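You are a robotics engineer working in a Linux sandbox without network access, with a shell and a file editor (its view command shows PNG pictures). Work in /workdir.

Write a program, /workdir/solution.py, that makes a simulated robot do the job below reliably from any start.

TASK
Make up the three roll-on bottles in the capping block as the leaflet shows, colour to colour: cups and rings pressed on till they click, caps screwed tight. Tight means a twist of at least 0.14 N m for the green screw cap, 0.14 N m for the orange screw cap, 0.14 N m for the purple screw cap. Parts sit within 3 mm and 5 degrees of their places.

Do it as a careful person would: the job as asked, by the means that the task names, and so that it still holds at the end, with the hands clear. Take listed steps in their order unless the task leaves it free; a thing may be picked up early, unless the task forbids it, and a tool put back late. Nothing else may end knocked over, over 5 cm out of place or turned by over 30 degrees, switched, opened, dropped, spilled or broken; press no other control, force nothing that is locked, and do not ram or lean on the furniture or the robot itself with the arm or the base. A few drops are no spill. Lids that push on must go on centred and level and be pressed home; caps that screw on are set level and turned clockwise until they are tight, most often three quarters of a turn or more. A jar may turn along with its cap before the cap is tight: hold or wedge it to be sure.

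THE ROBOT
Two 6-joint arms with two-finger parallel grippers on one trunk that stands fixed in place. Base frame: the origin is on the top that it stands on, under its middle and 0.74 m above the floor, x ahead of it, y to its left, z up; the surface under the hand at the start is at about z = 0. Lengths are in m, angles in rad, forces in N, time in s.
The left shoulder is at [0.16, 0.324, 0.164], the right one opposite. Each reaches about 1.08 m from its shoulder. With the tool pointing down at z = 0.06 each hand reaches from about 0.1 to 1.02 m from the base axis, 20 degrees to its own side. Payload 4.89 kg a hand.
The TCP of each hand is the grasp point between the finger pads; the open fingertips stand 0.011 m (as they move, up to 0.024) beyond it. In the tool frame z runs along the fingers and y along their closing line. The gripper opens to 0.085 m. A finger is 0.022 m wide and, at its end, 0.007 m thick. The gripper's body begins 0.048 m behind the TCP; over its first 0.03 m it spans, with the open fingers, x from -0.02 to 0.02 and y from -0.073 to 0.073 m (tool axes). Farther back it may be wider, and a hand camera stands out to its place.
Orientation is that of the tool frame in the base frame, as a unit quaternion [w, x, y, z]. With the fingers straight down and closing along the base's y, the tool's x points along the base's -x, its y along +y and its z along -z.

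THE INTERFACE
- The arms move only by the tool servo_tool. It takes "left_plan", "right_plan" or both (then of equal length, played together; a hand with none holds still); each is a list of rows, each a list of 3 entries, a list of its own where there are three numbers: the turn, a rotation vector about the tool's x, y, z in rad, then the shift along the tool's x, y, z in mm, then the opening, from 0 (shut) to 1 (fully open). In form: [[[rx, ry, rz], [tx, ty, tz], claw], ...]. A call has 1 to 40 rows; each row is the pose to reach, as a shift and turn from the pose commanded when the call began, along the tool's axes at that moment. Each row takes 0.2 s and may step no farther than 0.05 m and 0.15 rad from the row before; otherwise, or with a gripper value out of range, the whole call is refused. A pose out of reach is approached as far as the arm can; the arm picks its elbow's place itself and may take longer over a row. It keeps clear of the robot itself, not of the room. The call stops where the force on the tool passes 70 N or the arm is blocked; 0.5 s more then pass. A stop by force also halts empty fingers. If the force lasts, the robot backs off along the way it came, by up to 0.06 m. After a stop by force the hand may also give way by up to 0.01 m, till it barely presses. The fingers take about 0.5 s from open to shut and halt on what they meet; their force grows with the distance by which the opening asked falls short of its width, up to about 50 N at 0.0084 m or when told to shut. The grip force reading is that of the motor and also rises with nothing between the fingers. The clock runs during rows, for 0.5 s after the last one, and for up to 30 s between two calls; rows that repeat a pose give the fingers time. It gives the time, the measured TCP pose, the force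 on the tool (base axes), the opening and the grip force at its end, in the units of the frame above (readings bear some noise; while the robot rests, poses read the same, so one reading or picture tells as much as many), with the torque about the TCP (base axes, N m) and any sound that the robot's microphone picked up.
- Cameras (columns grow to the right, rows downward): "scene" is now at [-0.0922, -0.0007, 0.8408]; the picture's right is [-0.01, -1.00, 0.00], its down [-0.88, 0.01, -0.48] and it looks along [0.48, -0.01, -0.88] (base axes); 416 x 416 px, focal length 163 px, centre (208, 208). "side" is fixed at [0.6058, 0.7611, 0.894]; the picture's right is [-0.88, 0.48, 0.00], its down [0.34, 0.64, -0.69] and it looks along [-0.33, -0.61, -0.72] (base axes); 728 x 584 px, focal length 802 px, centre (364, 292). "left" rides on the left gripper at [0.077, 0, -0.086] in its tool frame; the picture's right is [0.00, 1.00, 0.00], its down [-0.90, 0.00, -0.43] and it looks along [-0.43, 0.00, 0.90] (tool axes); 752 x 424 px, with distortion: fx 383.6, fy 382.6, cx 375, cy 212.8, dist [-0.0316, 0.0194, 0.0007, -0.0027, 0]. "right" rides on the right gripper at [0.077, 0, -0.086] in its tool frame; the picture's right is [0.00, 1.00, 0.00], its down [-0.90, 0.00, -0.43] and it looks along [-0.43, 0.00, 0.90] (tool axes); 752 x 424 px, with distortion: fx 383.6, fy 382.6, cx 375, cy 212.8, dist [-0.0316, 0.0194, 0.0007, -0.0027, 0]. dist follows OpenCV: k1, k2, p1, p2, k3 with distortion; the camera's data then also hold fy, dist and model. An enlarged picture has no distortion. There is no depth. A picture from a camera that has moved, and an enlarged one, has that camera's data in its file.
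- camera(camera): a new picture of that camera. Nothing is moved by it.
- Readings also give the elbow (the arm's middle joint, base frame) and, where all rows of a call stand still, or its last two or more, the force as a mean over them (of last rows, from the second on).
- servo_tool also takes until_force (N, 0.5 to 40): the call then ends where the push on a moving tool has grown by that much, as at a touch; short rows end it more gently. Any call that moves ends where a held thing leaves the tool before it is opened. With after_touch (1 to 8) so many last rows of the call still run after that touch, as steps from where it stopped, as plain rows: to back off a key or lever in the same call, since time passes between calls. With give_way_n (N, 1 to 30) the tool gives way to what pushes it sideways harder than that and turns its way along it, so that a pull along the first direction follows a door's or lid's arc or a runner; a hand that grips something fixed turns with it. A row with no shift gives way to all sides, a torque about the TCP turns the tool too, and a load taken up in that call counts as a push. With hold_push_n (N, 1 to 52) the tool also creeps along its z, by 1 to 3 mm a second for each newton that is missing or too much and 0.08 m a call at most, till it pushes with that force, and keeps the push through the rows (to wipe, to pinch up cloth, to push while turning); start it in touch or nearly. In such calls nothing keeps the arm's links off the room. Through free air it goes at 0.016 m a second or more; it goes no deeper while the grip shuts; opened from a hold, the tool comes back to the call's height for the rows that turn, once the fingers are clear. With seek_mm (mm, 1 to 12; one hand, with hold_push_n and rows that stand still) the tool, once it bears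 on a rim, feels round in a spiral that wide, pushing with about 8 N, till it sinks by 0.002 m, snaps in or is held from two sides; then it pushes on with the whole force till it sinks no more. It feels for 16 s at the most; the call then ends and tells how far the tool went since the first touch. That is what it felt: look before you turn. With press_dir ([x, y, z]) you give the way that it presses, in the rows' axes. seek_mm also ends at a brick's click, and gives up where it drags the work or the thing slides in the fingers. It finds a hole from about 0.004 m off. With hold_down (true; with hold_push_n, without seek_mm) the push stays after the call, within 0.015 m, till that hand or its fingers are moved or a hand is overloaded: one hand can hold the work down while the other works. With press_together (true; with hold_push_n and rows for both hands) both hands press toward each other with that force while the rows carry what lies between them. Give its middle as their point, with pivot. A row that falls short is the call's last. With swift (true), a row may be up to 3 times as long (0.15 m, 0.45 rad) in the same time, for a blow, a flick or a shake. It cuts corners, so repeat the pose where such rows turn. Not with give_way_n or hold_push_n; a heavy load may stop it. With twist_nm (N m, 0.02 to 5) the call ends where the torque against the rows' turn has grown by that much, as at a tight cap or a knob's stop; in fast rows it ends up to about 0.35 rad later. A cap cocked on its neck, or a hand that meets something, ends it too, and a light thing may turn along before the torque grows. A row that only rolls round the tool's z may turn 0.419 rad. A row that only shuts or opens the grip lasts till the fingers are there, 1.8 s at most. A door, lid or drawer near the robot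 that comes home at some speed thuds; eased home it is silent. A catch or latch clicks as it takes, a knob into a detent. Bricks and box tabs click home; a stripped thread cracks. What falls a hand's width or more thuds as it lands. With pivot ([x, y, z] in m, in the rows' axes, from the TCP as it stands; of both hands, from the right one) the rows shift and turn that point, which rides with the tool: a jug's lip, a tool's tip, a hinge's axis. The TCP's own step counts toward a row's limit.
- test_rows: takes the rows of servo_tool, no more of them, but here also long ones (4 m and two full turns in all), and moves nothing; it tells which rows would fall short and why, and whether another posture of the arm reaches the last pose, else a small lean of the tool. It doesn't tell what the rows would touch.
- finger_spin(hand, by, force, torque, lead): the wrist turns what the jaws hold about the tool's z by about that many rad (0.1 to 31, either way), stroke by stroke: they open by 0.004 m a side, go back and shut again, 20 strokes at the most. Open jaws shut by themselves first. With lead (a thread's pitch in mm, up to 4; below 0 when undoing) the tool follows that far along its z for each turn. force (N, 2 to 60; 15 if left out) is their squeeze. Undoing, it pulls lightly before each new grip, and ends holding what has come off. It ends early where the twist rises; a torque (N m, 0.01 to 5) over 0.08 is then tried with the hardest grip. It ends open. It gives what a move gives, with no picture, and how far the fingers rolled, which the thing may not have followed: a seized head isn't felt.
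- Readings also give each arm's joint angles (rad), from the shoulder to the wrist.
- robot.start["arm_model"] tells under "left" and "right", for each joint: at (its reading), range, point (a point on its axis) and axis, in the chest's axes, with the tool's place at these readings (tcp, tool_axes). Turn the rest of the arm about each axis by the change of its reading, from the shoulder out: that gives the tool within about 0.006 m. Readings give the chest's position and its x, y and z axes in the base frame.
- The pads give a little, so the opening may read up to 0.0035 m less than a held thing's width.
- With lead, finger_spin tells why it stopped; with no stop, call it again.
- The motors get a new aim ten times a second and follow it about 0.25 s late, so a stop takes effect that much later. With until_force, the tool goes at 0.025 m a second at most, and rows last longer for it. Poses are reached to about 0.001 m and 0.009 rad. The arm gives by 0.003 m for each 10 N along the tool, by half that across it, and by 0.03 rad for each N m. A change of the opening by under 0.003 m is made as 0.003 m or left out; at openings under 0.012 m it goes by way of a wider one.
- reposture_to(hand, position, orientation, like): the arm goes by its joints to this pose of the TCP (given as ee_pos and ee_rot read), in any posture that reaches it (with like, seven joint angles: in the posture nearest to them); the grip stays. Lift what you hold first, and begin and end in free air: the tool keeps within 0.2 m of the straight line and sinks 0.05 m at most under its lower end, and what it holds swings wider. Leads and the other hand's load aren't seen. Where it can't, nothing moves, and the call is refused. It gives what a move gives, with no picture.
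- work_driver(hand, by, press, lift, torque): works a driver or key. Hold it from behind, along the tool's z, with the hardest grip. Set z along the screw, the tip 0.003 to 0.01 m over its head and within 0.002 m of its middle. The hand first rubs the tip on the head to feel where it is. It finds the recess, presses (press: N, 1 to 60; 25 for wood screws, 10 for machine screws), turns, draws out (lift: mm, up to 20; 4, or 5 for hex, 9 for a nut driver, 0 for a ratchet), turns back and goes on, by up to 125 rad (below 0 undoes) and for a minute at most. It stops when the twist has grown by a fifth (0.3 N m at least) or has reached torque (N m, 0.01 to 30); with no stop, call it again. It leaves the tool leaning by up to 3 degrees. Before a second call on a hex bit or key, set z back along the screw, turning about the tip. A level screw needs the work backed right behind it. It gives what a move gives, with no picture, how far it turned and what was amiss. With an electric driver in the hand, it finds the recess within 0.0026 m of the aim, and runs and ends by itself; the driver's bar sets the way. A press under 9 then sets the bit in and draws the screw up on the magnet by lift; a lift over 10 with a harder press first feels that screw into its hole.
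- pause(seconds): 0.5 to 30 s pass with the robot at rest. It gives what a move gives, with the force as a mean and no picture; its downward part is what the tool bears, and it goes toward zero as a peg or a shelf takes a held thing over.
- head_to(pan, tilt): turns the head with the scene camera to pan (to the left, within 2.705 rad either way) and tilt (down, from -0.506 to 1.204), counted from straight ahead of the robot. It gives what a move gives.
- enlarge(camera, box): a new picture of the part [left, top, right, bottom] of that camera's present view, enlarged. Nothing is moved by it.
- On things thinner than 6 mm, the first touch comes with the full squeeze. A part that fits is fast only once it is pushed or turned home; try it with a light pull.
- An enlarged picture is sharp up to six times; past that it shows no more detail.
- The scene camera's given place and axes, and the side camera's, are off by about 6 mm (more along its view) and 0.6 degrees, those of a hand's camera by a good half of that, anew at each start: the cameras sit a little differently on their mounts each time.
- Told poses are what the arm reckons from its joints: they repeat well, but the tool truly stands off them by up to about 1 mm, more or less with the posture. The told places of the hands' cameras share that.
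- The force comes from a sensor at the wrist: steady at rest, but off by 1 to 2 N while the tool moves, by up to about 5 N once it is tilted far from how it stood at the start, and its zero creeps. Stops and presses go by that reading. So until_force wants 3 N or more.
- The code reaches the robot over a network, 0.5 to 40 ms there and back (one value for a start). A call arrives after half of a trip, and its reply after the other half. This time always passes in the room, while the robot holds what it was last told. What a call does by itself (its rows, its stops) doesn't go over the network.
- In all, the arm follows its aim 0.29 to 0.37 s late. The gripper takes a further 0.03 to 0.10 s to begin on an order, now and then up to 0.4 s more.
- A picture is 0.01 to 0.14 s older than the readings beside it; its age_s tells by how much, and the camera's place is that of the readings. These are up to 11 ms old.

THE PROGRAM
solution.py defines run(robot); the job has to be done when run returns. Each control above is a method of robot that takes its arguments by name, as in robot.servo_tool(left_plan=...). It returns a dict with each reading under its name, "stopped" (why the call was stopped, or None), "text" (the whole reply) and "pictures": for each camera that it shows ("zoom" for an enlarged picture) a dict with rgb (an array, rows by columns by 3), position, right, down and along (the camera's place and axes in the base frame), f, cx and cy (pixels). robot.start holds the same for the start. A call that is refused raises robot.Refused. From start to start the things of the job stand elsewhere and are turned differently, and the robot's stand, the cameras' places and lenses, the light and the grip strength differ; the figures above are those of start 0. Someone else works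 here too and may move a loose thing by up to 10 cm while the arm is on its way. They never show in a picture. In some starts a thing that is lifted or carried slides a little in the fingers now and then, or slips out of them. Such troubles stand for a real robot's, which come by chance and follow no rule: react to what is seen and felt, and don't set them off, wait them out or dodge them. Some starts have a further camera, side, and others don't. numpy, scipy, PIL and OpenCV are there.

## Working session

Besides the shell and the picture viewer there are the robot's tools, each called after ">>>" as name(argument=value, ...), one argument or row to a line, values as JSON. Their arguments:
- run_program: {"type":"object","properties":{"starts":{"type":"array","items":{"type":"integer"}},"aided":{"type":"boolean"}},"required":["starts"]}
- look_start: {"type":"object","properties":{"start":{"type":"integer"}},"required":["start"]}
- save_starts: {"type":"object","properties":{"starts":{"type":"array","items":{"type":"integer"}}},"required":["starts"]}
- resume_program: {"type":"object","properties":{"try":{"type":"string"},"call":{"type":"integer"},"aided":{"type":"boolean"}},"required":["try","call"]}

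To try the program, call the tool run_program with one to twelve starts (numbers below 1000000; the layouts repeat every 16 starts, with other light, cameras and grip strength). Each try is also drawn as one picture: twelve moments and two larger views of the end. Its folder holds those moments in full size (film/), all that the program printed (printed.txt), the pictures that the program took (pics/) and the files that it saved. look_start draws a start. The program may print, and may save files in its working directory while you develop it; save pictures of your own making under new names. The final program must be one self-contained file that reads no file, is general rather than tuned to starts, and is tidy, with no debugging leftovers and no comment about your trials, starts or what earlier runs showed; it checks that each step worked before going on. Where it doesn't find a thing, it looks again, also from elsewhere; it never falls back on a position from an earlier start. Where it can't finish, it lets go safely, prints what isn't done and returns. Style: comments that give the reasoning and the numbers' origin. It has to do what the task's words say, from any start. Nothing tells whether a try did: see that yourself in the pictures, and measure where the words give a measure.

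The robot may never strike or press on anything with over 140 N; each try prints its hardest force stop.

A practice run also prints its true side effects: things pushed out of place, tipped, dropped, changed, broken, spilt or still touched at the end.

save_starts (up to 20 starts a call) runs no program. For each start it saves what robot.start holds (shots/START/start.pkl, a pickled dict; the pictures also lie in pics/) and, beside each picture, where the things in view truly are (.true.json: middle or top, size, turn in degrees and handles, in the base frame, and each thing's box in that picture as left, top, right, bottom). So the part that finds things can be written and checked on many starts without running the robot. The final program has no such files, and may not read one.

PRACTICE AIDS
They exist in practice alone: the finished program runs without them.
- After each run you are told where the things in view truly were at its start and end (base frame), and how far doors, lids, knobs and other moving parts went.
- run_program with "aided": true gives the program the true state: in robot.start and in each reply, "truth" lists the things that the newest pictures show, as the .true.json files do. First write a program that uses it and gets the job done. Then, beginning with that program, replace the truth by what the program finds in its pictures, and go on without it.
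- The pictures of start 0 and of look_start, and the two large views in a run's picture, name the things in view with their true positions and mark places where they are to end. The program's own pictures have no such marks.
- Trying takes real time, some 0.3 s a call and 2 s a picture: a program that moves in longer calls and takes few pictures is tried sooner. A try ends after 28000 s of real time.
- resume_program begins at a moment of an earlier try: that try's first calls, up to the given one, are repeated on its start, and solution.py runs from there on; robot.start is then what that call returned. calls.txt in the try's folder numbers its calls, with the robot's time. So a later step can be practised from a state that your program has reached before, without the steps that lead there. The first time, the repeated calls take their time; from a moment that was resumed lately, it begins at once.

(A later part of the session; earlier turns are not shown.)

View /workdir/view/side0.png

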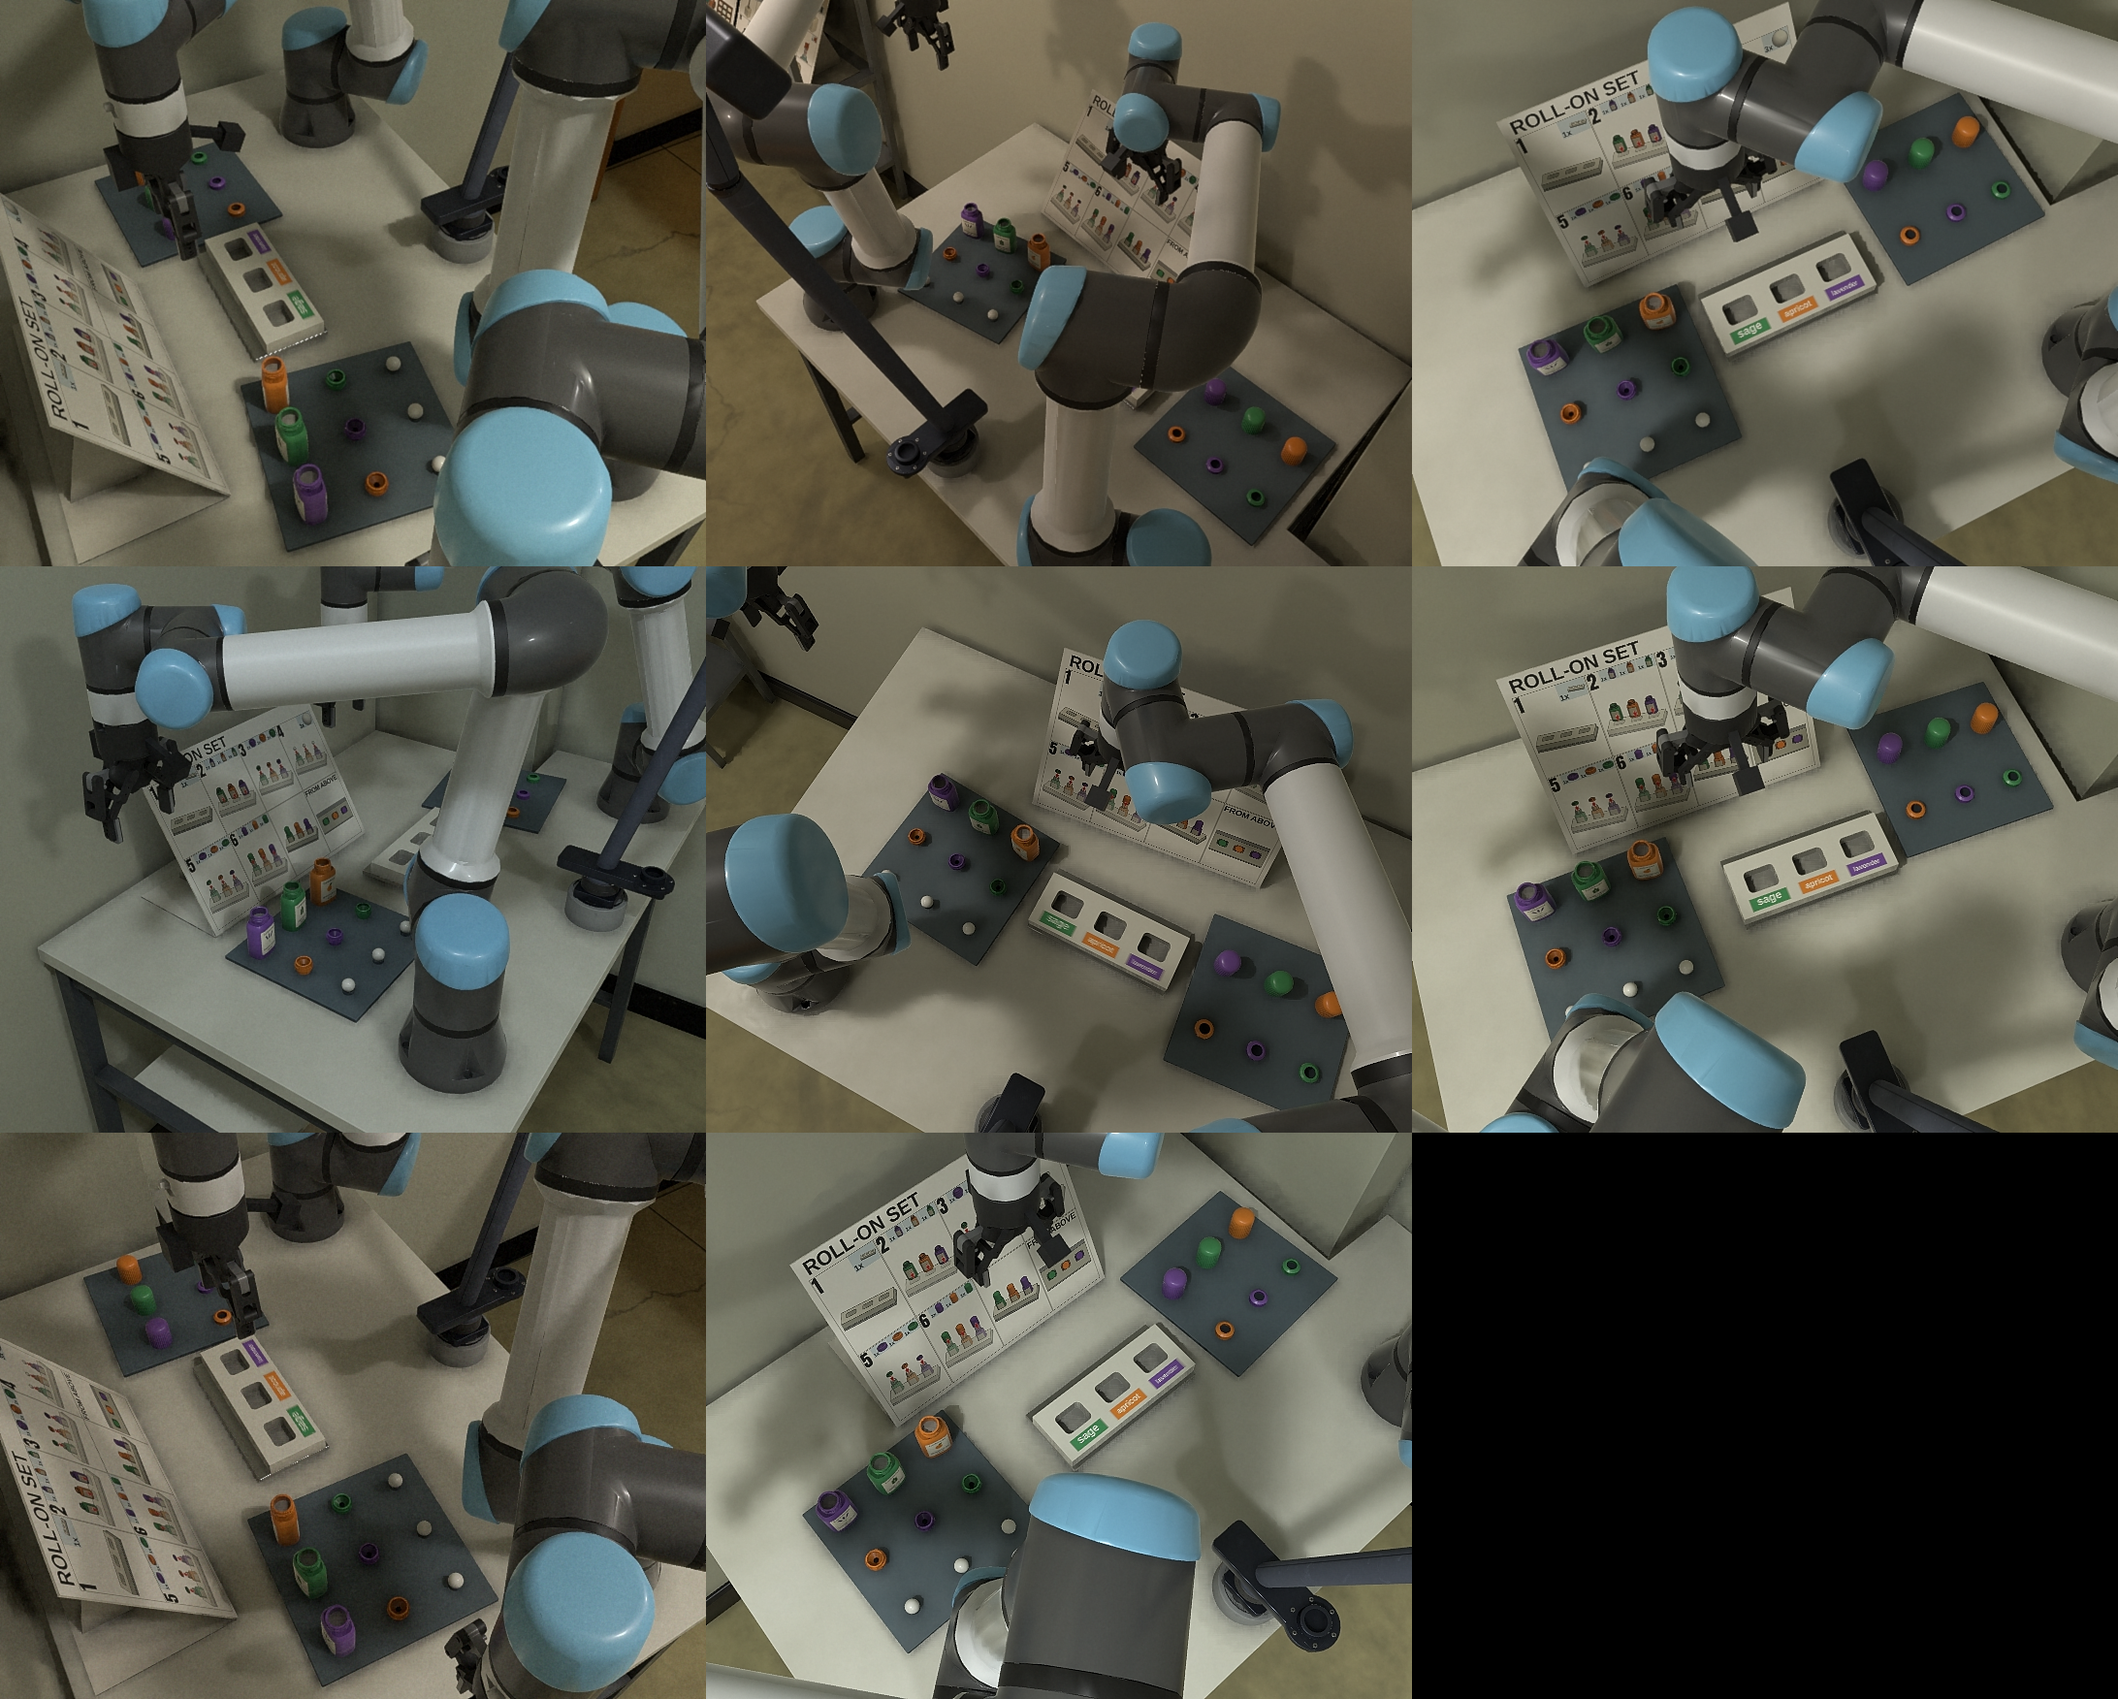

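View /workdir/view/right0.png

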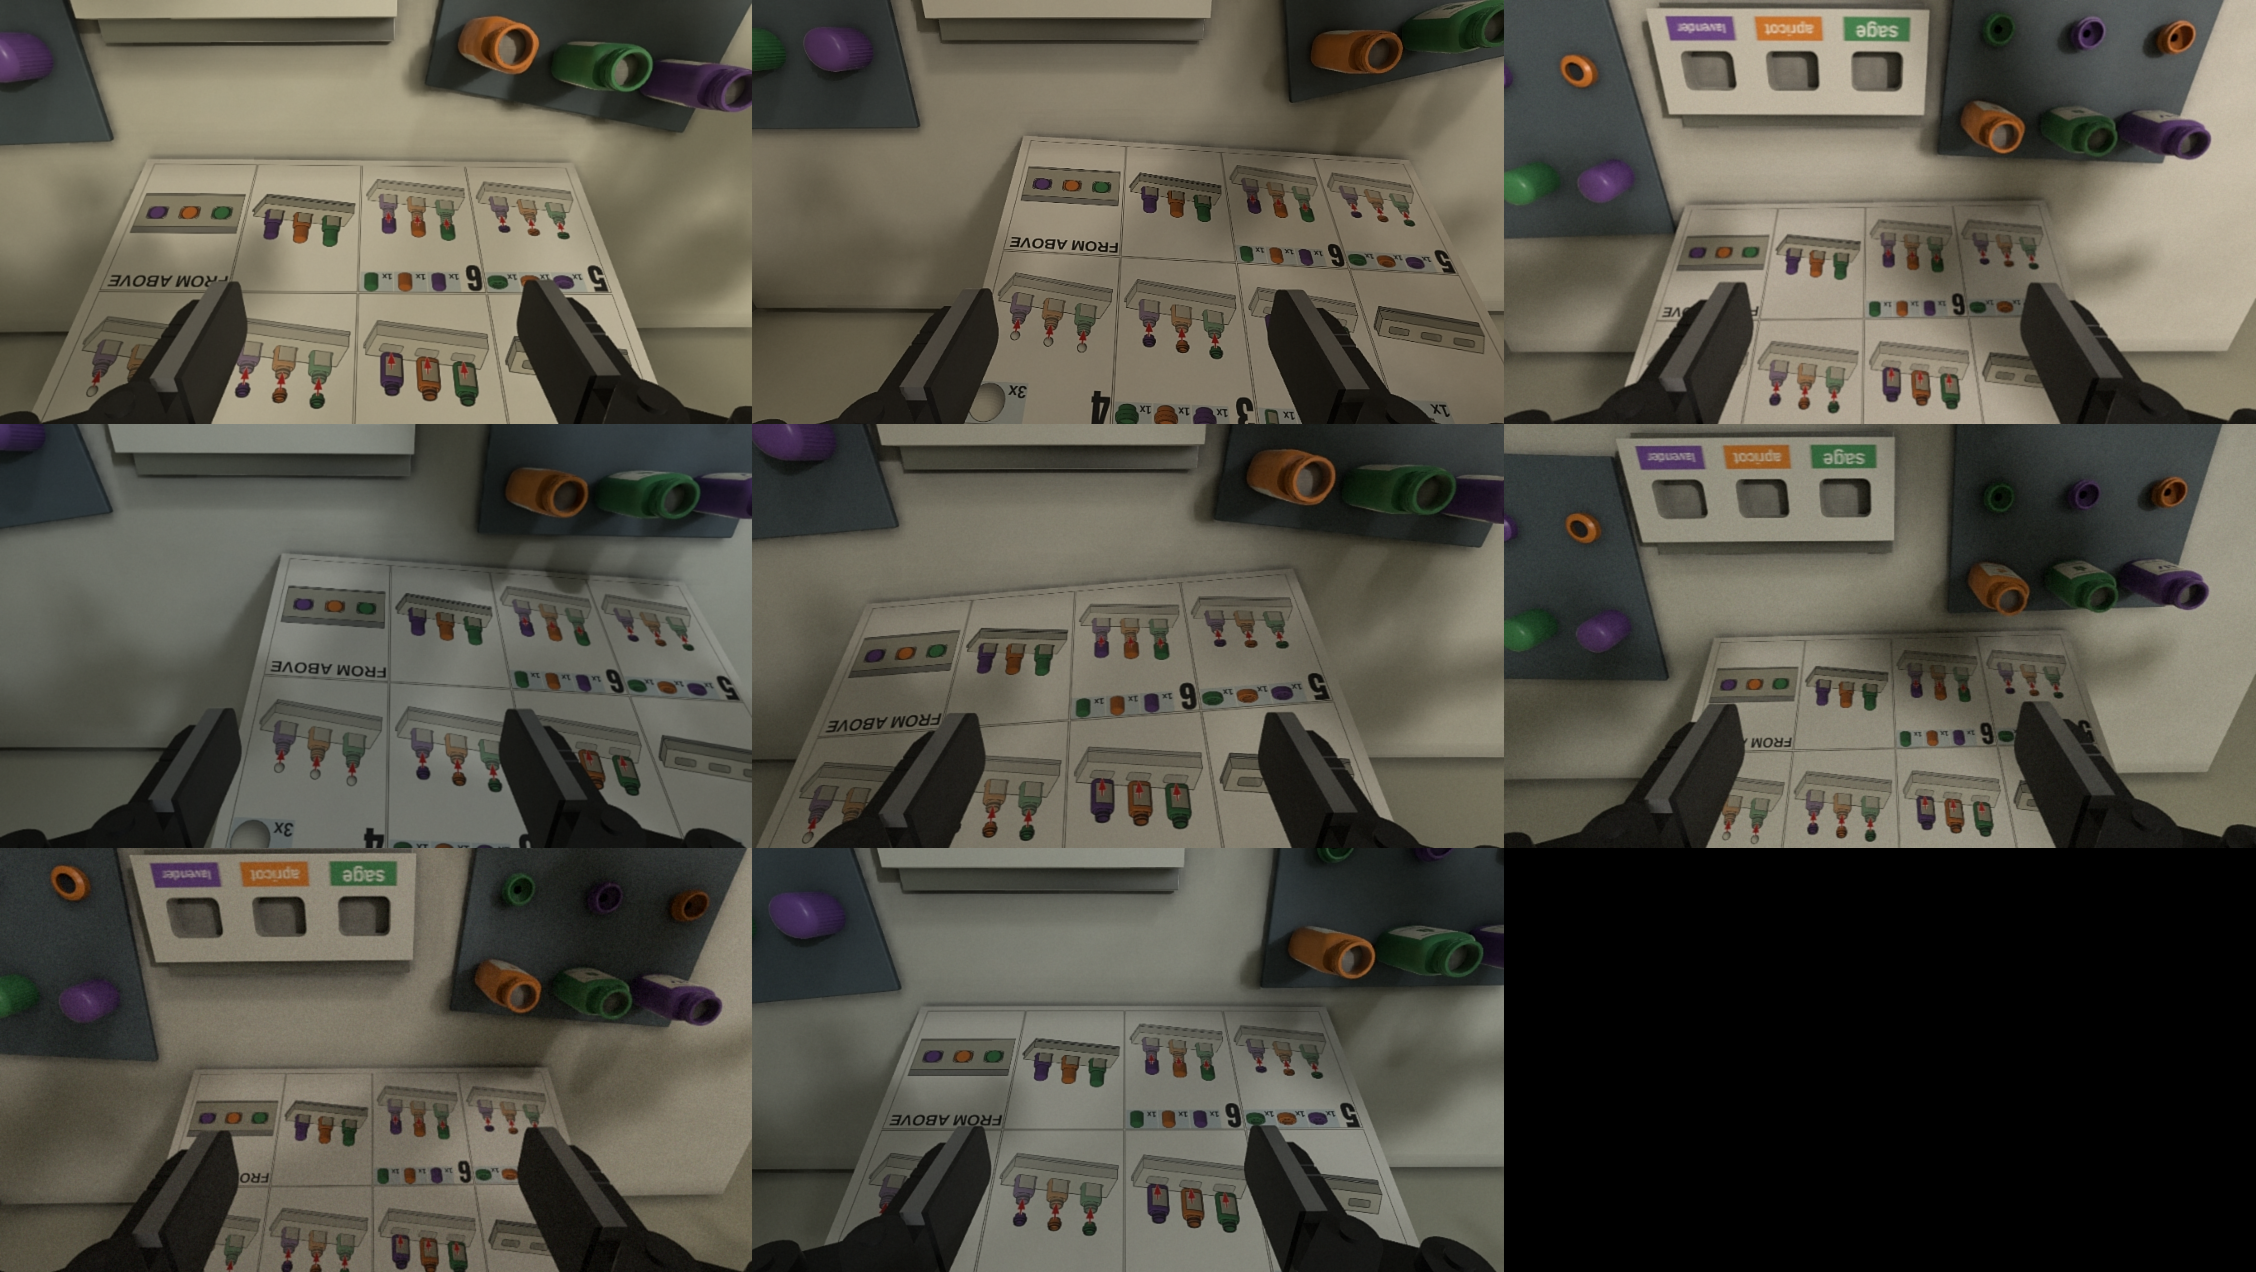

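View /workdir/view/scene0.png

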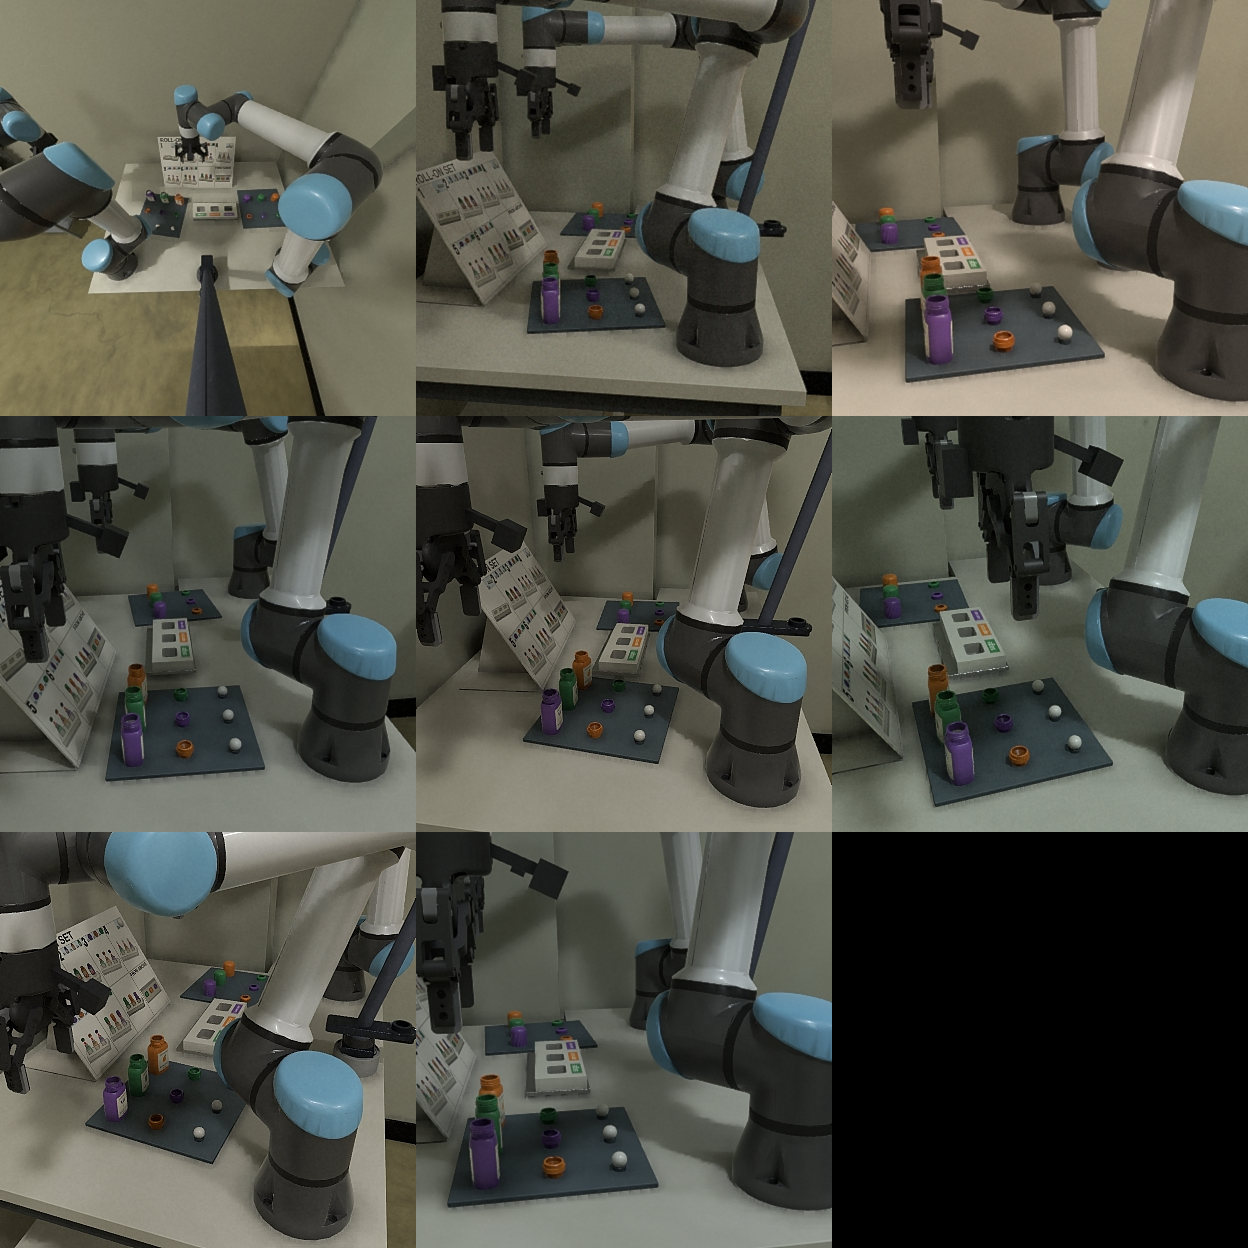

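```bash
cd /workdir; python3 -c "
import json,glob
for i in range(16):
    T={}
    for f in glob.glob(f'shots/{i}/pics/*.true.json'):
        for t in json.load(open(f))['things']:
            T[(t['name'],tuple(t['centre']))]=t
    print(i, set(k for t in T.values() for k in t)-{'name','centre','size','yaw','tilt','foot_top_z','box'})
    s=''
    for k in sorted(T, key=lambda k:(k[0].split()[-1],k[1][1])):
        t=T[k]; s+=f\"{t['name'][0]}{t['name'].split()[-1][:3]}({t['centre'][0]:.3f},{t['centre'][1]:.3f},{t['yaw']:.0f}) \"
    print('  ',s)
    print('  ',sorted(set((t['name'].split()[-1],tuple(t['size']),tuple(t['foot_top_z'])) for t in T.values())) if i<2 else '')
"
```

```text
0 set()
   rbal(0.237,0.181,170) rbal(0.252,0.264,170) rbal(0.266,0.348,170) obot(0.405,0.152,-111) gbot(0.419,0.235,-92) pbot(0.434,0.319,-96) ocap(0.418,-0.412,-88) gcap(0.416,-0.327,-88) pcap(0.413,-0.242,-88) gcup(0.321,0.166,-100) pcup(0.336,0.250,-100) ocup(0.350,0.334,-100) llea(0.607,0.042,-91) grin(0.309,-0.415,-88) prin(0.306,-0.330,-88) orin(0.303,-0.245,-88) 
   [('ball', (0.02, 0.02, 0.02), (0.012, 0.032)), ('bottle', (0.046, 0.033, 0.08), (0.008, 0.088)), ('cap', (0.036, 0.036, 0.044), (0.008, 0.052)), ('cup', (0.029, 0.029, 0.02), (0.008, 0.028)), ('leaflet', (0.42, 0.193, 0.265), (0.0, 0.265)), ('ring', (0.029, 0.029, 0.011), (0.008, 0.019))]
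1 set()
   rbal(0.245,0.163,-167) rbal(0.226,0.245,-167) rbal(0.206,0.328,-167) obot(0.410,0.201,-88) gbot(0.391,0.284,-69) pbot(0.372,0.367,-73) ocap(0.412,-0.432,-89) gcap(0.411,-0.347,-89) pcap(0.410,-0.262,-89) gcup(0.327,0.182,-77) pcup(0.308,0.265,-77) ocup(0.289,0.347,-77) llea(0.605,0.095,-93) grin(0.302,-0.433,-89) prin(0.301,-0.348,-89) orin(0.300,-0.263,-89) 
   [('ball', (0.02, 0.02, 0.02), (0.012, 0.032)), ('bottle', (0.046, 0.033, 0.08), (0.008, 0.088)), ('cap', (0.036, 0.036, 0.044), (0.008, 0.052)), ('cup', (0.029, 0.029, 0.02), (0.008, 0.028)), ('leaflet', (0.42, 0.193, 0.265), (0.0, 0.265)), ('ring', (0.029, 0.029, 0.011), (0.008, 0.019))]
2 set()
   rbal(0.223,0.144,178) rbal(0.225,0.229,178) rbal(0.228,0.314,178) obot(0.393,0.139,-103) gbot(0.395,0.224,-84) pbot(0.398,0.309,-88) ocap(0.464,-0.431,-88) gcap(0.460,-0.346,-88) pcap(0.457,-0.261,-88) gcup(0.308,0.142,-92) pcup(0.310,0.227,-92) ocup(0.313,0.312,-92) llea(0.589,0.017,-89) grin(0.354,-0.435,-88) prin(0.350,-0.350,-88) orin(0.347,-0.265,-88) 
   
3 set()
   rbal(0.243,0.237,180) rbal(0.243,0.322,180) rbal(0.244,0.407,180) obot(0.413,0.236,-101) gbot(0.413,0.321,-82) pbot(0.414,0.406,-86) ocap(0.389,-0.383,-82) gcap(0.378,-0.299,-82) pcap(0.366,-0.215,-82) gcup(0.328,0.237,-90) pcup(0.328,0.322,-90) ocup(0.329,0.407,-90) llea(0.586,0.202,-94) grin(0.280,-0.398,-82) prin(0.269,-0.314,-82) orin(0.257,-0.230,-82) 
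   
4 set()
   rbal(0.238,0.206,175) rbal(0.246,0.290,175) rbal(0.254,0.375,175) obot(0.407,0.190,-106) gbot(0.415,0.274,-87) pbot(0.423,0.359,-91) ocap(0.390,-0.364,-86) gcap(0.384,-0.279,-86) pcap(0.377,-0.194,-86) gcup(0.323,0.198,-95) pcup(0.331,0.282,-95) ocup(0.339,0.367,-95) llea(0.604,0.022,-85) grin(0.281,-0.372,-86) prin(0.274,-0.287,-86) orin(0.268,-0.203,-86) 
   
5 set()
   rbal(0.261,0.176,-178) rbal(0.258,0.261,-178) rbal(0.256,0.346,-178) obot(0.430,0.181,-99) gbot(0.428,0.266,-80) pbot(0.426,0.351,-84) ocap(0.480,-0.417,-91) gcap(0.482,-0.332,-91) pcap(0.484,-0.247,-91) gcup(0.346,0.178,-88) pcup(0.343,0.263,-88) ocup(0.341,0.348,-88) llea(0.597,0.075,-89) grin(0.370,-0.415,-91) prin(0.372,-0.330,-91) orin(0.374,-0.245,-91) 
   
6 set()
   rbal(0.238,0.180,175) rbal(0.245,0.265,175) rbal(0.252,0.350,175) cblo(0.345,-0.050,-90) obot(0.408,0.166,-106) gbot(0.414,0.251,-87) pbot(0.421,0.336,-91) ocap(0.413,-0.425,-94) gcap(0.419,-0.340,-94) pcap(0.424,-0.255,-94) gcup(0.323,0.173,-95) pcup(0.330,0.258,-95) ocup(0.337,0.343,-95) grin(0.303,-0.418,-94) prin(0.309,-0.333,-94) orin(0.315,-0.248,-94) 
   
7 set()
   rbal(0.280,0.203,-179) rbal(0.279,0.288,-179) rbal(0.277,0.373,-179) obot(0.450,0.206,-100) gbot(0.449,0.291,-81) pbot(0.447,0.376,-85) ocap(0.437,-0.422,-85) gcap(0.430,-0.337,-85) pcap(0.422,-0.252,-85) gcup(0.365,0.204,-89) pcup(0.364,0.289,-89) ocup(0.362,0.374,-89) llea(0.610,0.025,-90) grin(0.328,-0.431,-85) prin(0.320,-0.347,-85) orin(0.313,-0.262,-85) 
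   
8 set()
   rbal(0.238,0.146,-171) rbal(0.224,0.229,-171) cblo(0.345,-0.050,-90) obot(0.405,0.173,-92) gbot(0.392,0.257,-73) pbot(0.378,0.341,-77) ocap(0.393,-0.421,-91) gcap(0.394,-0.336,-91) pcap(0.395,-0.251,-91) gcup(0.322,0.159,-81) pcup(0.308,0.243,-81) ocup(0.294,0.327,-81) llea(0.590,0.125,-94) grin(0.283,-0.420,-91) prin(0.284,-0.335,-91) orin(0.285,-0.250,-91) 
   
9 set()
   rbal(0.248,0.171,-166) rbal(0.227,0.253,-166) rbal(0.206,0.336,-166) obot(0.413,0.213,-87) gbot(0.391,0.295,-68) pbot(0.370,0.378,-72) ocap(0.412,-0.435,-94) gcap(0.418,-0.350,-94) pcap(0.423,-0.265,-94) gcup(0.330,0.192,-76) pcup(0.309,0.274,-76) ocup(0.288,0.357,-76) llea(0.608,0.034,-88) grin(0.302,-0.428,-94) prin(0.308,-0.343,-94) orin(0.314,-0.258,-94) 
   
10 set()
   rbal(0.268,0.096,177) rbal(0.273,0.181,177) rbal(0.277,0.266,177) obot(0.438,0.087,-104) gbot(0.442,0.172,-85) pbot(0.447,0.257,-89) ocap(0.390,-0.462,-87) gcap(0.385,-0.377,-87) pcap(0.380,-0.293,-87) gcup(0.353,0.092,-93) pcup(0.357,0.176,-93) ocup(0.362,0.261,-93) llea(0.609,0.004,-88) grin(0.280,-0.468,-87) prin(0.275,-0.383,-87) orin(0.270,-0.299,-87) 
   
11 set()
   rbal(0.268,0.174,-171) rbal(0.255,0.258,-171) rbal(0.241,0.342,-171) obot(0.436,0.201,-92) gbot(0.423,0.285,-73) pbot(0.409,0.369,-77) ocap(0.401,-0.411,-91) gcap(0.402,-0.326,-91) pcap(0.403,-0.241,-91) gcup(0.352,0.188,-81) pcup(0.339,0.272,-81) ocup(0.325,0.356,-81) llea(0.608,0.020,-88) grin(0.291,-0.410,-91) prin(0.292,-0.325,-91) orin(0.293,-0.240,-91) 
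   
12 set()
   rbal(0.248,0.195,177) rbal(0.253,0.280,177) rbal(0.257,0.364,177) obot(0.418,0.186,-104) gbot(0.422,0.271,-85) pbot(0.427,0.356,-89) ocap(0.469,-0.428,-86) gcap(0.463,-0.344,-86) pcap(0.457,-0.259,-86) gcup(0.333,0.190,-93) pcup(0.338,0.275,-93) ocup(0.342,0.360,-93) llea(0.608,0.032,-91) grin(0.360,-0.437,-86) prin(0.353,-0.352,-86) orin(0.347,-0.267,-86) 
   
13 set()
   rbal(0.260,0.179,173) rbal(0.270,0.264,173) rbal(0.280,0.348,173) obot(0.429,0.160,-108) gbot(0.439,0.244,-89) pbot(0.449,0.329,-93) ocap(0.446,-0.429,-86) gcap(0.440,-0.344,-86) pcap(0.433,-0.259,-86) gcup(0.345,0.169,-97) pcup(0.354,0.254,-97) ocup(0.364,0.338,-97) llea(0.610,0.025,-90) grin(0.336,-0.437,-86) prin(0.330,-0.352,-86) orin(0.324,-0.267,-86) 
   
14 set()
   rbal(0.276,0.148,-174) rbal(0.267,0.233,-174) rbal(0.259,0.318,-174) obot(0.445,0.165,-95) gbot(0.437,0.249,-76) pbot(0.428,0.334,-80) ocap(0.455,-0.427,-90) gcap(0.455,-0.342,-90) pcap(0.456,-0.257,-90) gcup(0.360,0.157,-84) pcup(0.352,0.241,-84) ocup(0.344,0.326,-84) llea(0.608,0.068,-91) grin(0.345,-0.426,-90) prin(0.345,-0.341,-90) orin(0.346,-0.256,-90) 
   
15 set()
   rbal(0.265,0.164,-174) rbal(0.256,0.249,-174) rbal(0.246,0.333,-174) obot(0.434,0.183,-95) gbot(0.425,0.267,-76) pbot(0.415,0.352,-80) ocap(0.396,-0.432,-93) gcap(0.400,-0.347,-93) pcap(0.405,-0.262,-93) gcup(0.350,0.174,-84) pcup(0.340,0.258,-84) ocup(0.331,0.343,-84) llea(0.605,0.028,-90) grin(0.286,-0.426,-93) prin(0.291,-0.341,-93) orin(0.295,-0.256,-93) 
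   
```

>>> look_start(
  start=5,
)

```text
t: 0.0
left_ee_pos: [0.386, 0.5191, 0.3421]
left_ee_rot: [0.0, 0.0, 1.0, -0.001]
left_ft_force: [0.0, 0.0, 0.0]
left_ft_torque: [0.0, 0.0, 0.0]
left_opening: 0.0851
left_grasp_force: 0.1
left_joint angles: [-0.702, -0.429, 0.0, 1.913, 1.482, 1.569, -0.7]
left_elbow: [-0.071, 0.301, 0.5501]
right_ee_pos: [0.384, 0.0573, 0.3345]
right_ee_rot: [0.0, 0.001, 1.0, 0.0]
right_ft_force: [0.0, 0.0, 0.0]
right_ft_torque: [0.0, 0.0, 0.0]
right_opening: 0.0851
right_grasp_force: 0.2
right_joint angles: [0.74, 0.164, 0.0, 1.424, 1.588, 1.571, 0.742]
right_elbow: [0.1061, -0.368, 0.5829]
chest position: [0.0001, -0.0, 0.1641]
chest axes: [[1.0, -0.0004, 0.0], [0.0004, 1.0, 0.0], [0.0, 0.0, 1.0]]
pictures: runs/002_start5/pics/000_scene.png, runs/002_start5/pics/000_right.png, runs/002_start5/pics/000_left.png, runs/002_start5/pics/000_side.png
```

View /workdir/runs/002_start5/pics/000_side.png

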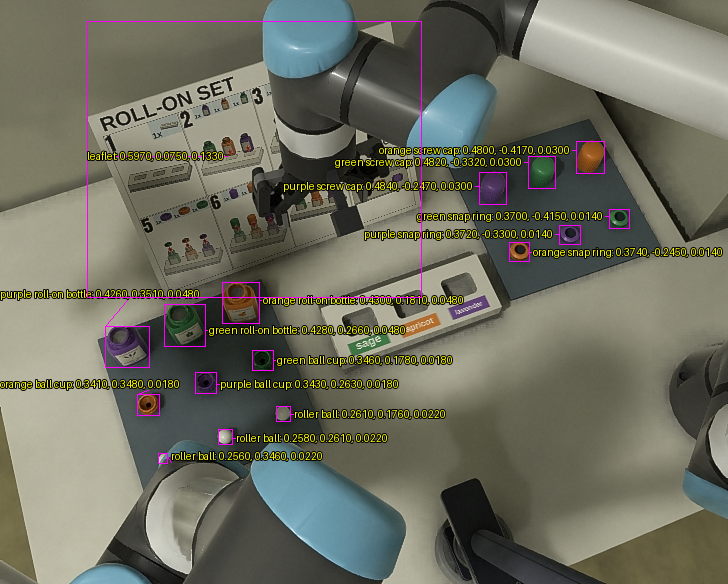

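```bash
cd /workdir; python3 -c "
import json,glob
for i in range(16):
    for f in glob.glob(f'shots/{i}/pics/*.true.json'):
        for t in json.load(open(f))['things']:
            if 'block' in t['name']: print(i,f,t)
"; ls -R runs
```

```text
6 shots/6/pics/000_side.true.json {'name': 'capping block', 'centre': [0.345, -0.05, 0.018], 'size': [0.248, 0.116, 0.036], 'yaw': -90.0, 'tilt': 0, 'foot_top_z': [0.0, 0.036], 'box': [199, 208, 340, 360]}
6 shots/6/pics/000_scene.true.json {'name': 'capping block', 'centre': [0.345, -0.05, 0.018], 'size': [0.248, 0.116, 0.036], 'yaw': -90.0, 'tilt': 0, 'foot_top_z': [0.0, 0.036], 'box': [176, 166, 247, 225]}
6 shots/6/pics/000_right.true.json {'name': 'capping block', 'centre': [0.345, -0.05, 0.018], 'size': [0.248, 0.116, 0.036], 'yaw': -90.0, 'tilt': 0, 'foot_top_z': [0.0, 0.036], 'box': [129, 0, 416, 127]}
6 shots/6/pics/000_left.true.json {'name': 'capping block', 'centre': [0.345, -0.05, 0.018], 'size': [0.248, 0.116, 0.036], 'yaw': -90.0, 'tilt': 0, 'foot_top_z': [0.0, 0.036]}
8 shots/8/pics/000_side.true.json {'name': 'capping block', 'centre': [0.345, -0.05, 0.018], 'size': [0.248, 0.116, 0.036], 'yaw': -90.0, 'tilt': 0, 'foot_top_z': [0.0, 0.036], 'box': [364, 270, 519, 369]}
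8 shots/8/pics/000_scene.true.json {'name': 'capping block', 'centre': [0.345, -0.05, 0.018], 'size': [0.248, 0.116, 0.036], 'yaw': -90.0, 'tilt': 0, 'foot_top_z': [0.0, 0.036], 'box': [188, 193, 238, 216]}
8 shots/8/pics/000_right.true.json {'name': 'capping block', 'centre': [0.345, -0.05, 0.018], 'size': [0.248, 0.116, 0.036], 'yaw': -90.0, 'tilt': 0, 'foot_top_z': [0.0, 0.036], 'box': [135, 12, 397, 128]}
8 shots/8/pics/000_left.true.json {'name': 'capping block', 'centre': [0.345, -0.05, 0.018], 'size': [0.248, 0.116, 0.036], 'yaw': -90.0, 'tilt': 0, 'foot_top_z': [0.0, 0.036]}
runs:
002_start5

runs/002_start5:
pics

runs/002_start5/pics:
000_left.json
000_left.png
000_right.json
000_right.png
000_scene.json
000_scene.png
000_side.json
000_side.png
```

```bash
cd /workdir; mkdir -p dev; cat > dev/base.py <<'EOF'
import time, pickle
import numpy as np, cv2
from scipy.spatial.transform import Rotation as Rot

DOWN = np.diag([-1.0, 1.0, -1.0])
def rz(a): return Rot.from_rotvec([0, 0, a]).as_matrix()
def ry(a): return Rot.from_rotvec([0, a, 0]).as_matrix()
def rx(a): return Rot.from_rotvec([a, 0, 0]).as_matrix()
def qmat(q): return Rot.from_quat([q[1], q[2], q[3], q[0]]).as_matrix()

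class Bot:
    def __init__(s, robot):
        s.r = robot; s.last = robot.start; s.claw = {'left': 1.0, 'right': 1.0}; s.n = 0
        s.cmd = {h: s.pose(h) for h in ('left', 'right')}
    def pose(s, h):
        return np.array(s.last[h + '_ee_pos'], float), qmat(s.last[h + '_ee_rot'])
    def sync(s, h): s.cmd[h] = s.pose(h)
    def call(s, name, **k):
        t = time.time()
        r = getattr(s.r, name)(**k)
        if 'left_ee_pos' in r: s.last = r
        s.dt = time.time() - t
        return r
    def rows(s, h, way, step=0.04, turn=0.12):
        p0, R0 = s.cmd[h]; p, R = p0, R0; out = []
        for (q, Q, c) in way:
            q = np.array(q, float); Q = R if Q is None else Q
            w = Rot.from_matrix(R.T @ Q).as_rotvec()
            n = max(1, int(np.ceil(max(np.linalg.norm(q - p) / step, np.linalg.norm(w) / turn))))
            for i in range(1, n + 1):
                pi = p + (q - p) * i / n; Ri = R @ Rot.from_rotvec(w * i / n).as_matrix()
                out.append((pi, Ri, c))
            p, R = q, Q
        return out
    def play(s, h, poses, **k):
        r = None
        for i in range(0, len(poses), 40):
            part = poses[i:i + 40]; p0, R0 = s.cmd[h]
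            plan = [[Rot.from_matrix(R0.T @ R).as_rotvec().tolist(), (R0.T @ (p - p0) * 1000).tolist(), float(c)] for p, R, c in part]
            r = s.call('servo_tool', **{h + '_plan': plan}, **k)
            s.cmd[h] = part[-1][:2]; s.claw[h] = part[-1][2]
            if r['stopped']:
                s.sync(h); break
        return r
    def go(s, h, p, R=None, c=None, step=0.04, turn=0.12, hold=0, **k):
        c = s.claw[h] if c is None else c
        rows = s.rows(h, [(p, R, c)], step, turn)
        return s.play(h, rows + rows[-1:] * hold, **k)
    def show(s, h, tag='', r=None):
        L = s.last if r is None else r
        p, R = s.pose(h)
        print(f"{tag}: t={L['t']:.1f} p={np.round(p*1000,1)} err={np.round((p-s.cmd[h][0])*1000,1)} rot={np.round(Rot.from_matrix(R@s.cmd[h][1].T).as_rotvec(),3)} F={L[h+'_ft_force']} T={L[h+'_ft_torque']} op={L[h+'_opening']} g={L[h+'_grasp_force']} stop={L['stopped']} dt={s.dt:.1f}")
    def snap(s, cam, name, box=None):
        r = s.call('camera', camera=cam) if box is None else s.call('enlarge', camera=cam, box=[int(b) for b in box])
        pic = dict(r['pictures'][cam if box is None else 'zoom'])
        pic['pose'] = {h: s.pose(h) for h in ('left', 'right')}
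        pic['truth'] = r.get('truth')
        pickle.dump(pic, open(name + '.pkl', 'wb'))
        cv2.imwrite(name + '.png', pic['rgb'][..., ::-1])
        return pic
EOF
cat > dev/e1.py <<'EOF'
def run(robot):
    b = Bot(robot)
    print([a for a in dir(robot) if not a.startswith('_')])
    r = b.go('right', [0.36, 0.04, 0.30], ry(-0.5) @ DOWN)
    print(r['text']); print({k: type(v) for k, v in r.items()}); print(list(r['pictures']))
    b.show('right', 'a')
    b.snap('right', 'leaf'); print(b.dt)
    r = b.call('enlarge', camera='right', box=[150, 0, 600, 424]); print(r['text']); print({k: (v if k != 'rgb' else v.shape) for k, v in r['pictures']['zoom'].items()}); print(list(r))
    b.go('right', [0.40, 0.04, 0.36], ry(-0.9) @ DOWN)
    b.snap('right', 'leaf2')
    b.go('right', [0.36, -0.05, 0.16], DOWN); b.show('right', 'block')
    b.snap('right', 'block')
    b.go('right', [0.30, -0.05, 0.16], DOWN); b.show('right', 'block')
    b.snap('right', 'block2')
    b.snap('right', 'block2z', [300, 100, 450, 250])
    b.go('right', [0.33, -0.33, 0.20], DOWN); b.show('right', 'mat')
    b.snap('right', 'rmat')
    b.go('left', [0.30, 0.25, 0.25], DOWN); b.show('left', 'mat')
    print(b.last['text'])
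    b.snap('left', 'lmat')
    b.go('right', [0.306, -0.33, 0.08], DOWN); b.show('right', 'ring')
    b.snap('right', 'ring')
    b.snap('right', 'ringz', [310, 150, 440, 280])
    b.go('left', [0.336, 0.25, 0.12], DOWN); b.show('left', 'cup')
    b.snap('left', 'cup')
    b.snap('left', 'cupz', [310, 120, 440, 250])
    b.go('left', [0.419, 0.235, 0.16], DOWN); b.show('left', 'bottle')
    b.snap('left', 'bottle')
    b.snap('left', 'bottlez', [275, 80, 475, 280])
    b.go('left', [0.252, 0.264, 0.16], DOWN); b.show('left', 'ball')
    b.go('left', [0.252, 0.264, 0.09], DOWN); b.show('left', 'ball')
    b.snap('left', 'ball')
    b.snap('left', 'ballz', [310, 150, 440, 280])
    b.snap('scene', 'scene')
    b.snap('side', 'side')
EOF
cat dev/base.py dev/e1.py > solution.py
```

```text
(no output)
```

>>> run_program(
  starts=[0],
  aided=true,
)

```text
start 0: the program ran to its end; ended at 19 s after 29 calls; force stops 0; side effects: none; picture: runs/003_start0/film.png
truly, at the start (base frame, m): green roll-on bottle middle [0.419, 0.235, 0.048], turned -92.0 degrees; roller ball middle [0.266, 0.348, 0.022], turned 170.0 degrees; orange roll-on bottle middle [0.405, 0.152, 0.048], turned -111.0 degrees; roller ball middle [0.252, 0.264, 0.022], turned 170.0 degrees; purple roll-on bottle middle [0.434, 0.319, 0.048], turned -96.0 degrees; roller ball middle [0.237, 0.181, 0.022], turned 170.0 degrees; green ball cup middle [0.321, 0.166, 0.018], turned -100.0 degrees; green snap ring middle [0.309, -0.415, 0.014], turned -88.0 degrees; green screw cap middle [0.416, -0.327, 0.03], turned -88.0 degrees; orange ball cup middle [0.35, 0.334, 0.018], turned -100.0 degrees; orange snap ring middle [0.303, -0.245, 0.014], turned -88.0 degrees;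 orange screw cap middle [0.418, -0.412, 0.03], turned -88.0 degrees; purple ball cup middle [0.336, 0.25, 0.018], turned -100.0 degrees; purple snap ring middle [0.306, -0.33, 0.014], turned -88.0 degrees; purple screw cap middle [0.413, -0.242, 0.03], turned -88.0 degrees; leaflet middle [0.607, 0.042, 0.133], turned -91.0 degrees
truly, at the end (base frame, m): green roll-on bottle middle [0.419, 0.235, 0.048], turned -92.0 degrees; roller ball middle [0.266, 0.348, 0.022], turned 170.0 degrees; orange roll-on bottle middle [0.405, 0.152, 0.048], turned -111.0 degrees; roller ball middle [0.252, 0.264, 0.022], turned 170.0 degrees; purple roll-on bottle middle [0.434, 0.319, 0.048], turned -96.0 degrees; roller ball middle [0.237, 0.181, 0.022], turned 170.0 degrees; green ball cup middle [0.321, 0.166, 0.018], turned -100.0 degrees; green snap ring middle [0.309, -0.415, 0.014], turned -88.0 degrees; green screw cap middle [0.416, -0.327, 0.03], turned -88.0 degrees; orange ball cup middle [0.35, 0.334, 0.018], turned -100.0 degrees; orange snap ring middle [0.303, -0.245, 0.014], turned -88.0 degrees; orange screw cap middle [0.418, -0.412, 0.03], turned -88.0 degrees; purple ball cup middle [0.336, 0.25, 0.018], turned -100.0 degrees; purple snap ring middle [0.306, -0.33, 0.014], turned -88.0 degrees; purple screw cap middle [0.413, -0.242, 0.03], turned -88.0 degrees; parts board middle [0.366, -0.328, 0.004], turned -88.0 degrees
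.0018,  1.    ,  0.004 ]), 'down': array([ 0.5854, -0.0022,  0.8107]), 'along': array([ 0.8107,  0.0038, -0.5854]), 'f': 373.5, 'cx': 374.5, 'cy': 211.3, 'age_s': 0.104, 'rgb': (421, 752, 3)}
['stopped', 'text', '0.97 times; it has an f, cx and cy of its own', 'truth', 'pictures']
block: t=5.8 p=[360.  -50.  159.9] err=[ 0.  -0.  -0.1] rot=[ 0.004 -0.004  0.004] F=[0.4, 0.6, 0.2] T=[-0.1, 0.07, -0.01] op=0.0851 g=0.2 stop=None dt=1.9
block: t=6.8 p=[299.7 -49.7 159.8] err=[-0.3  0.3 -0.2] rot=[ 0.004 -0.008  0.004] F=[0.5, 0.4, 0.1] T=[-0.04, 0.07, -0.03] op=0.0851 g=0.0 stop=None dt=0.8
mat: t=9.2 p=[ 329.7 -329.5  200.3] err=[-0.3  0.5  0.3] rot=[ 0.006 -0.002  0.004] F=[0.2, 0.6, 0.1] T=[-0.1, 0.05, -0.03] op=0.0851 g=0.0 stop=None dt=1.5
mat: t=12.1 p=[299.6 250.5 249.3] err=[-0.4  0.5 -0.7] rot=[ 0.004 -0.002 -0.002] F=[0.5, -1.3, -0.2] T=[0.17, 0.07, -0.01] op=0.0851 g=0.1 stop=None dt=2.0
t: 12.1
left_ee_pos: [0.2996, 0.2505, 0.2493]
left_ee_rot: [0.001, 0.001, 1.0, 0.002]
left_ft_force: [0.5, -1.3, -0.2]
left_ft_torque: [0.17, 0.07, -0.01]
left_opening: 0.0851
left_grasp_force: 0.1
left_joint angles: [0.145, -0.571, 0.0, 2.218, 1.649, 1.574, 0.145]
left_elbow: [-0.1682, 0.446, 0.5219]
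right_ee_pos: [0.3299, -0.3295, 0.2004]
right_ee_rot: [0.0, -0.002, 1.0, 0.001]
right_ft_force: [0.0, 1.0, 0.0]
right_ft_torque: [-0.14, 0.03, -0.03]
right_opening: 0.0851
right_grasp_force: 0.0
right_joint angles: [-0.168, -0.581, 0.0, 2.349, 1.768, 1.569, -0.171]
right_elbow: [-0.169, -0.374, 0.5191]
left joints allow a turn about the tool's z of: [3.142, -2.793]
chest position: [0.0, -0.0001, 0.164]
chest axes: [[1.0, 0.0, 0.0], [0.0, 1.0, 0.0], [0.0, 0.0, 1.0]]
head pan, tilt: [-0.012, 1.073]
ring: t=13.6 p=[ 305.7 -329.8   79.7] err=[-0.3  0.2 -0.3] rot=[0.002 0.    0.004] F=[0.3, 0.6, 0.0] T=[-0.07, 0.05, -0.01] op=0.0851 g=0.1 stop=None dt=1.1
cup: t=15.1 p=[335.8 249.8 120.1] err=[-0.2 -0.2  0.1] rot=[ 0.     0.002 -0.002] F=[0.5, -1.0, -0.1] T=[0.14, 0.06, 0.0] op=0.0851 g=0.0 stop=None dt=1.2
bottle: t=16.4 p=[419.8 235.6 159.9] err=[ 0.8  0.6 -0.1] rot=[ 0.     0.002 -0.002] F=[-0.2, -1.1, -0.1] T=[0.14, -0.03, -0.01] op=0.0851 g=0.1 stop=None dt=1.0
ball: t=18.2 p=[252.  264.5 159.1] err=[ 0.   0.5 -0.9] rot=[-0.002 -0.004 -0.002] F=[0.7, -0.7, 0.4] T=[0.12, 0.09, 0.01] op=0.0851 g=0.1 stop=None dt=1.2
ball: t=19.2 p=[252.1 264.4  89.5] err=[ 0.1  0.4 -0.5] rot=[ 0.     0.002 -0.002] F=[0.3, -1.2, 0.5] T=[0.17, 0.04, 0.01] op=0.0851 g=0.0 stop=None dt=0.9
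```

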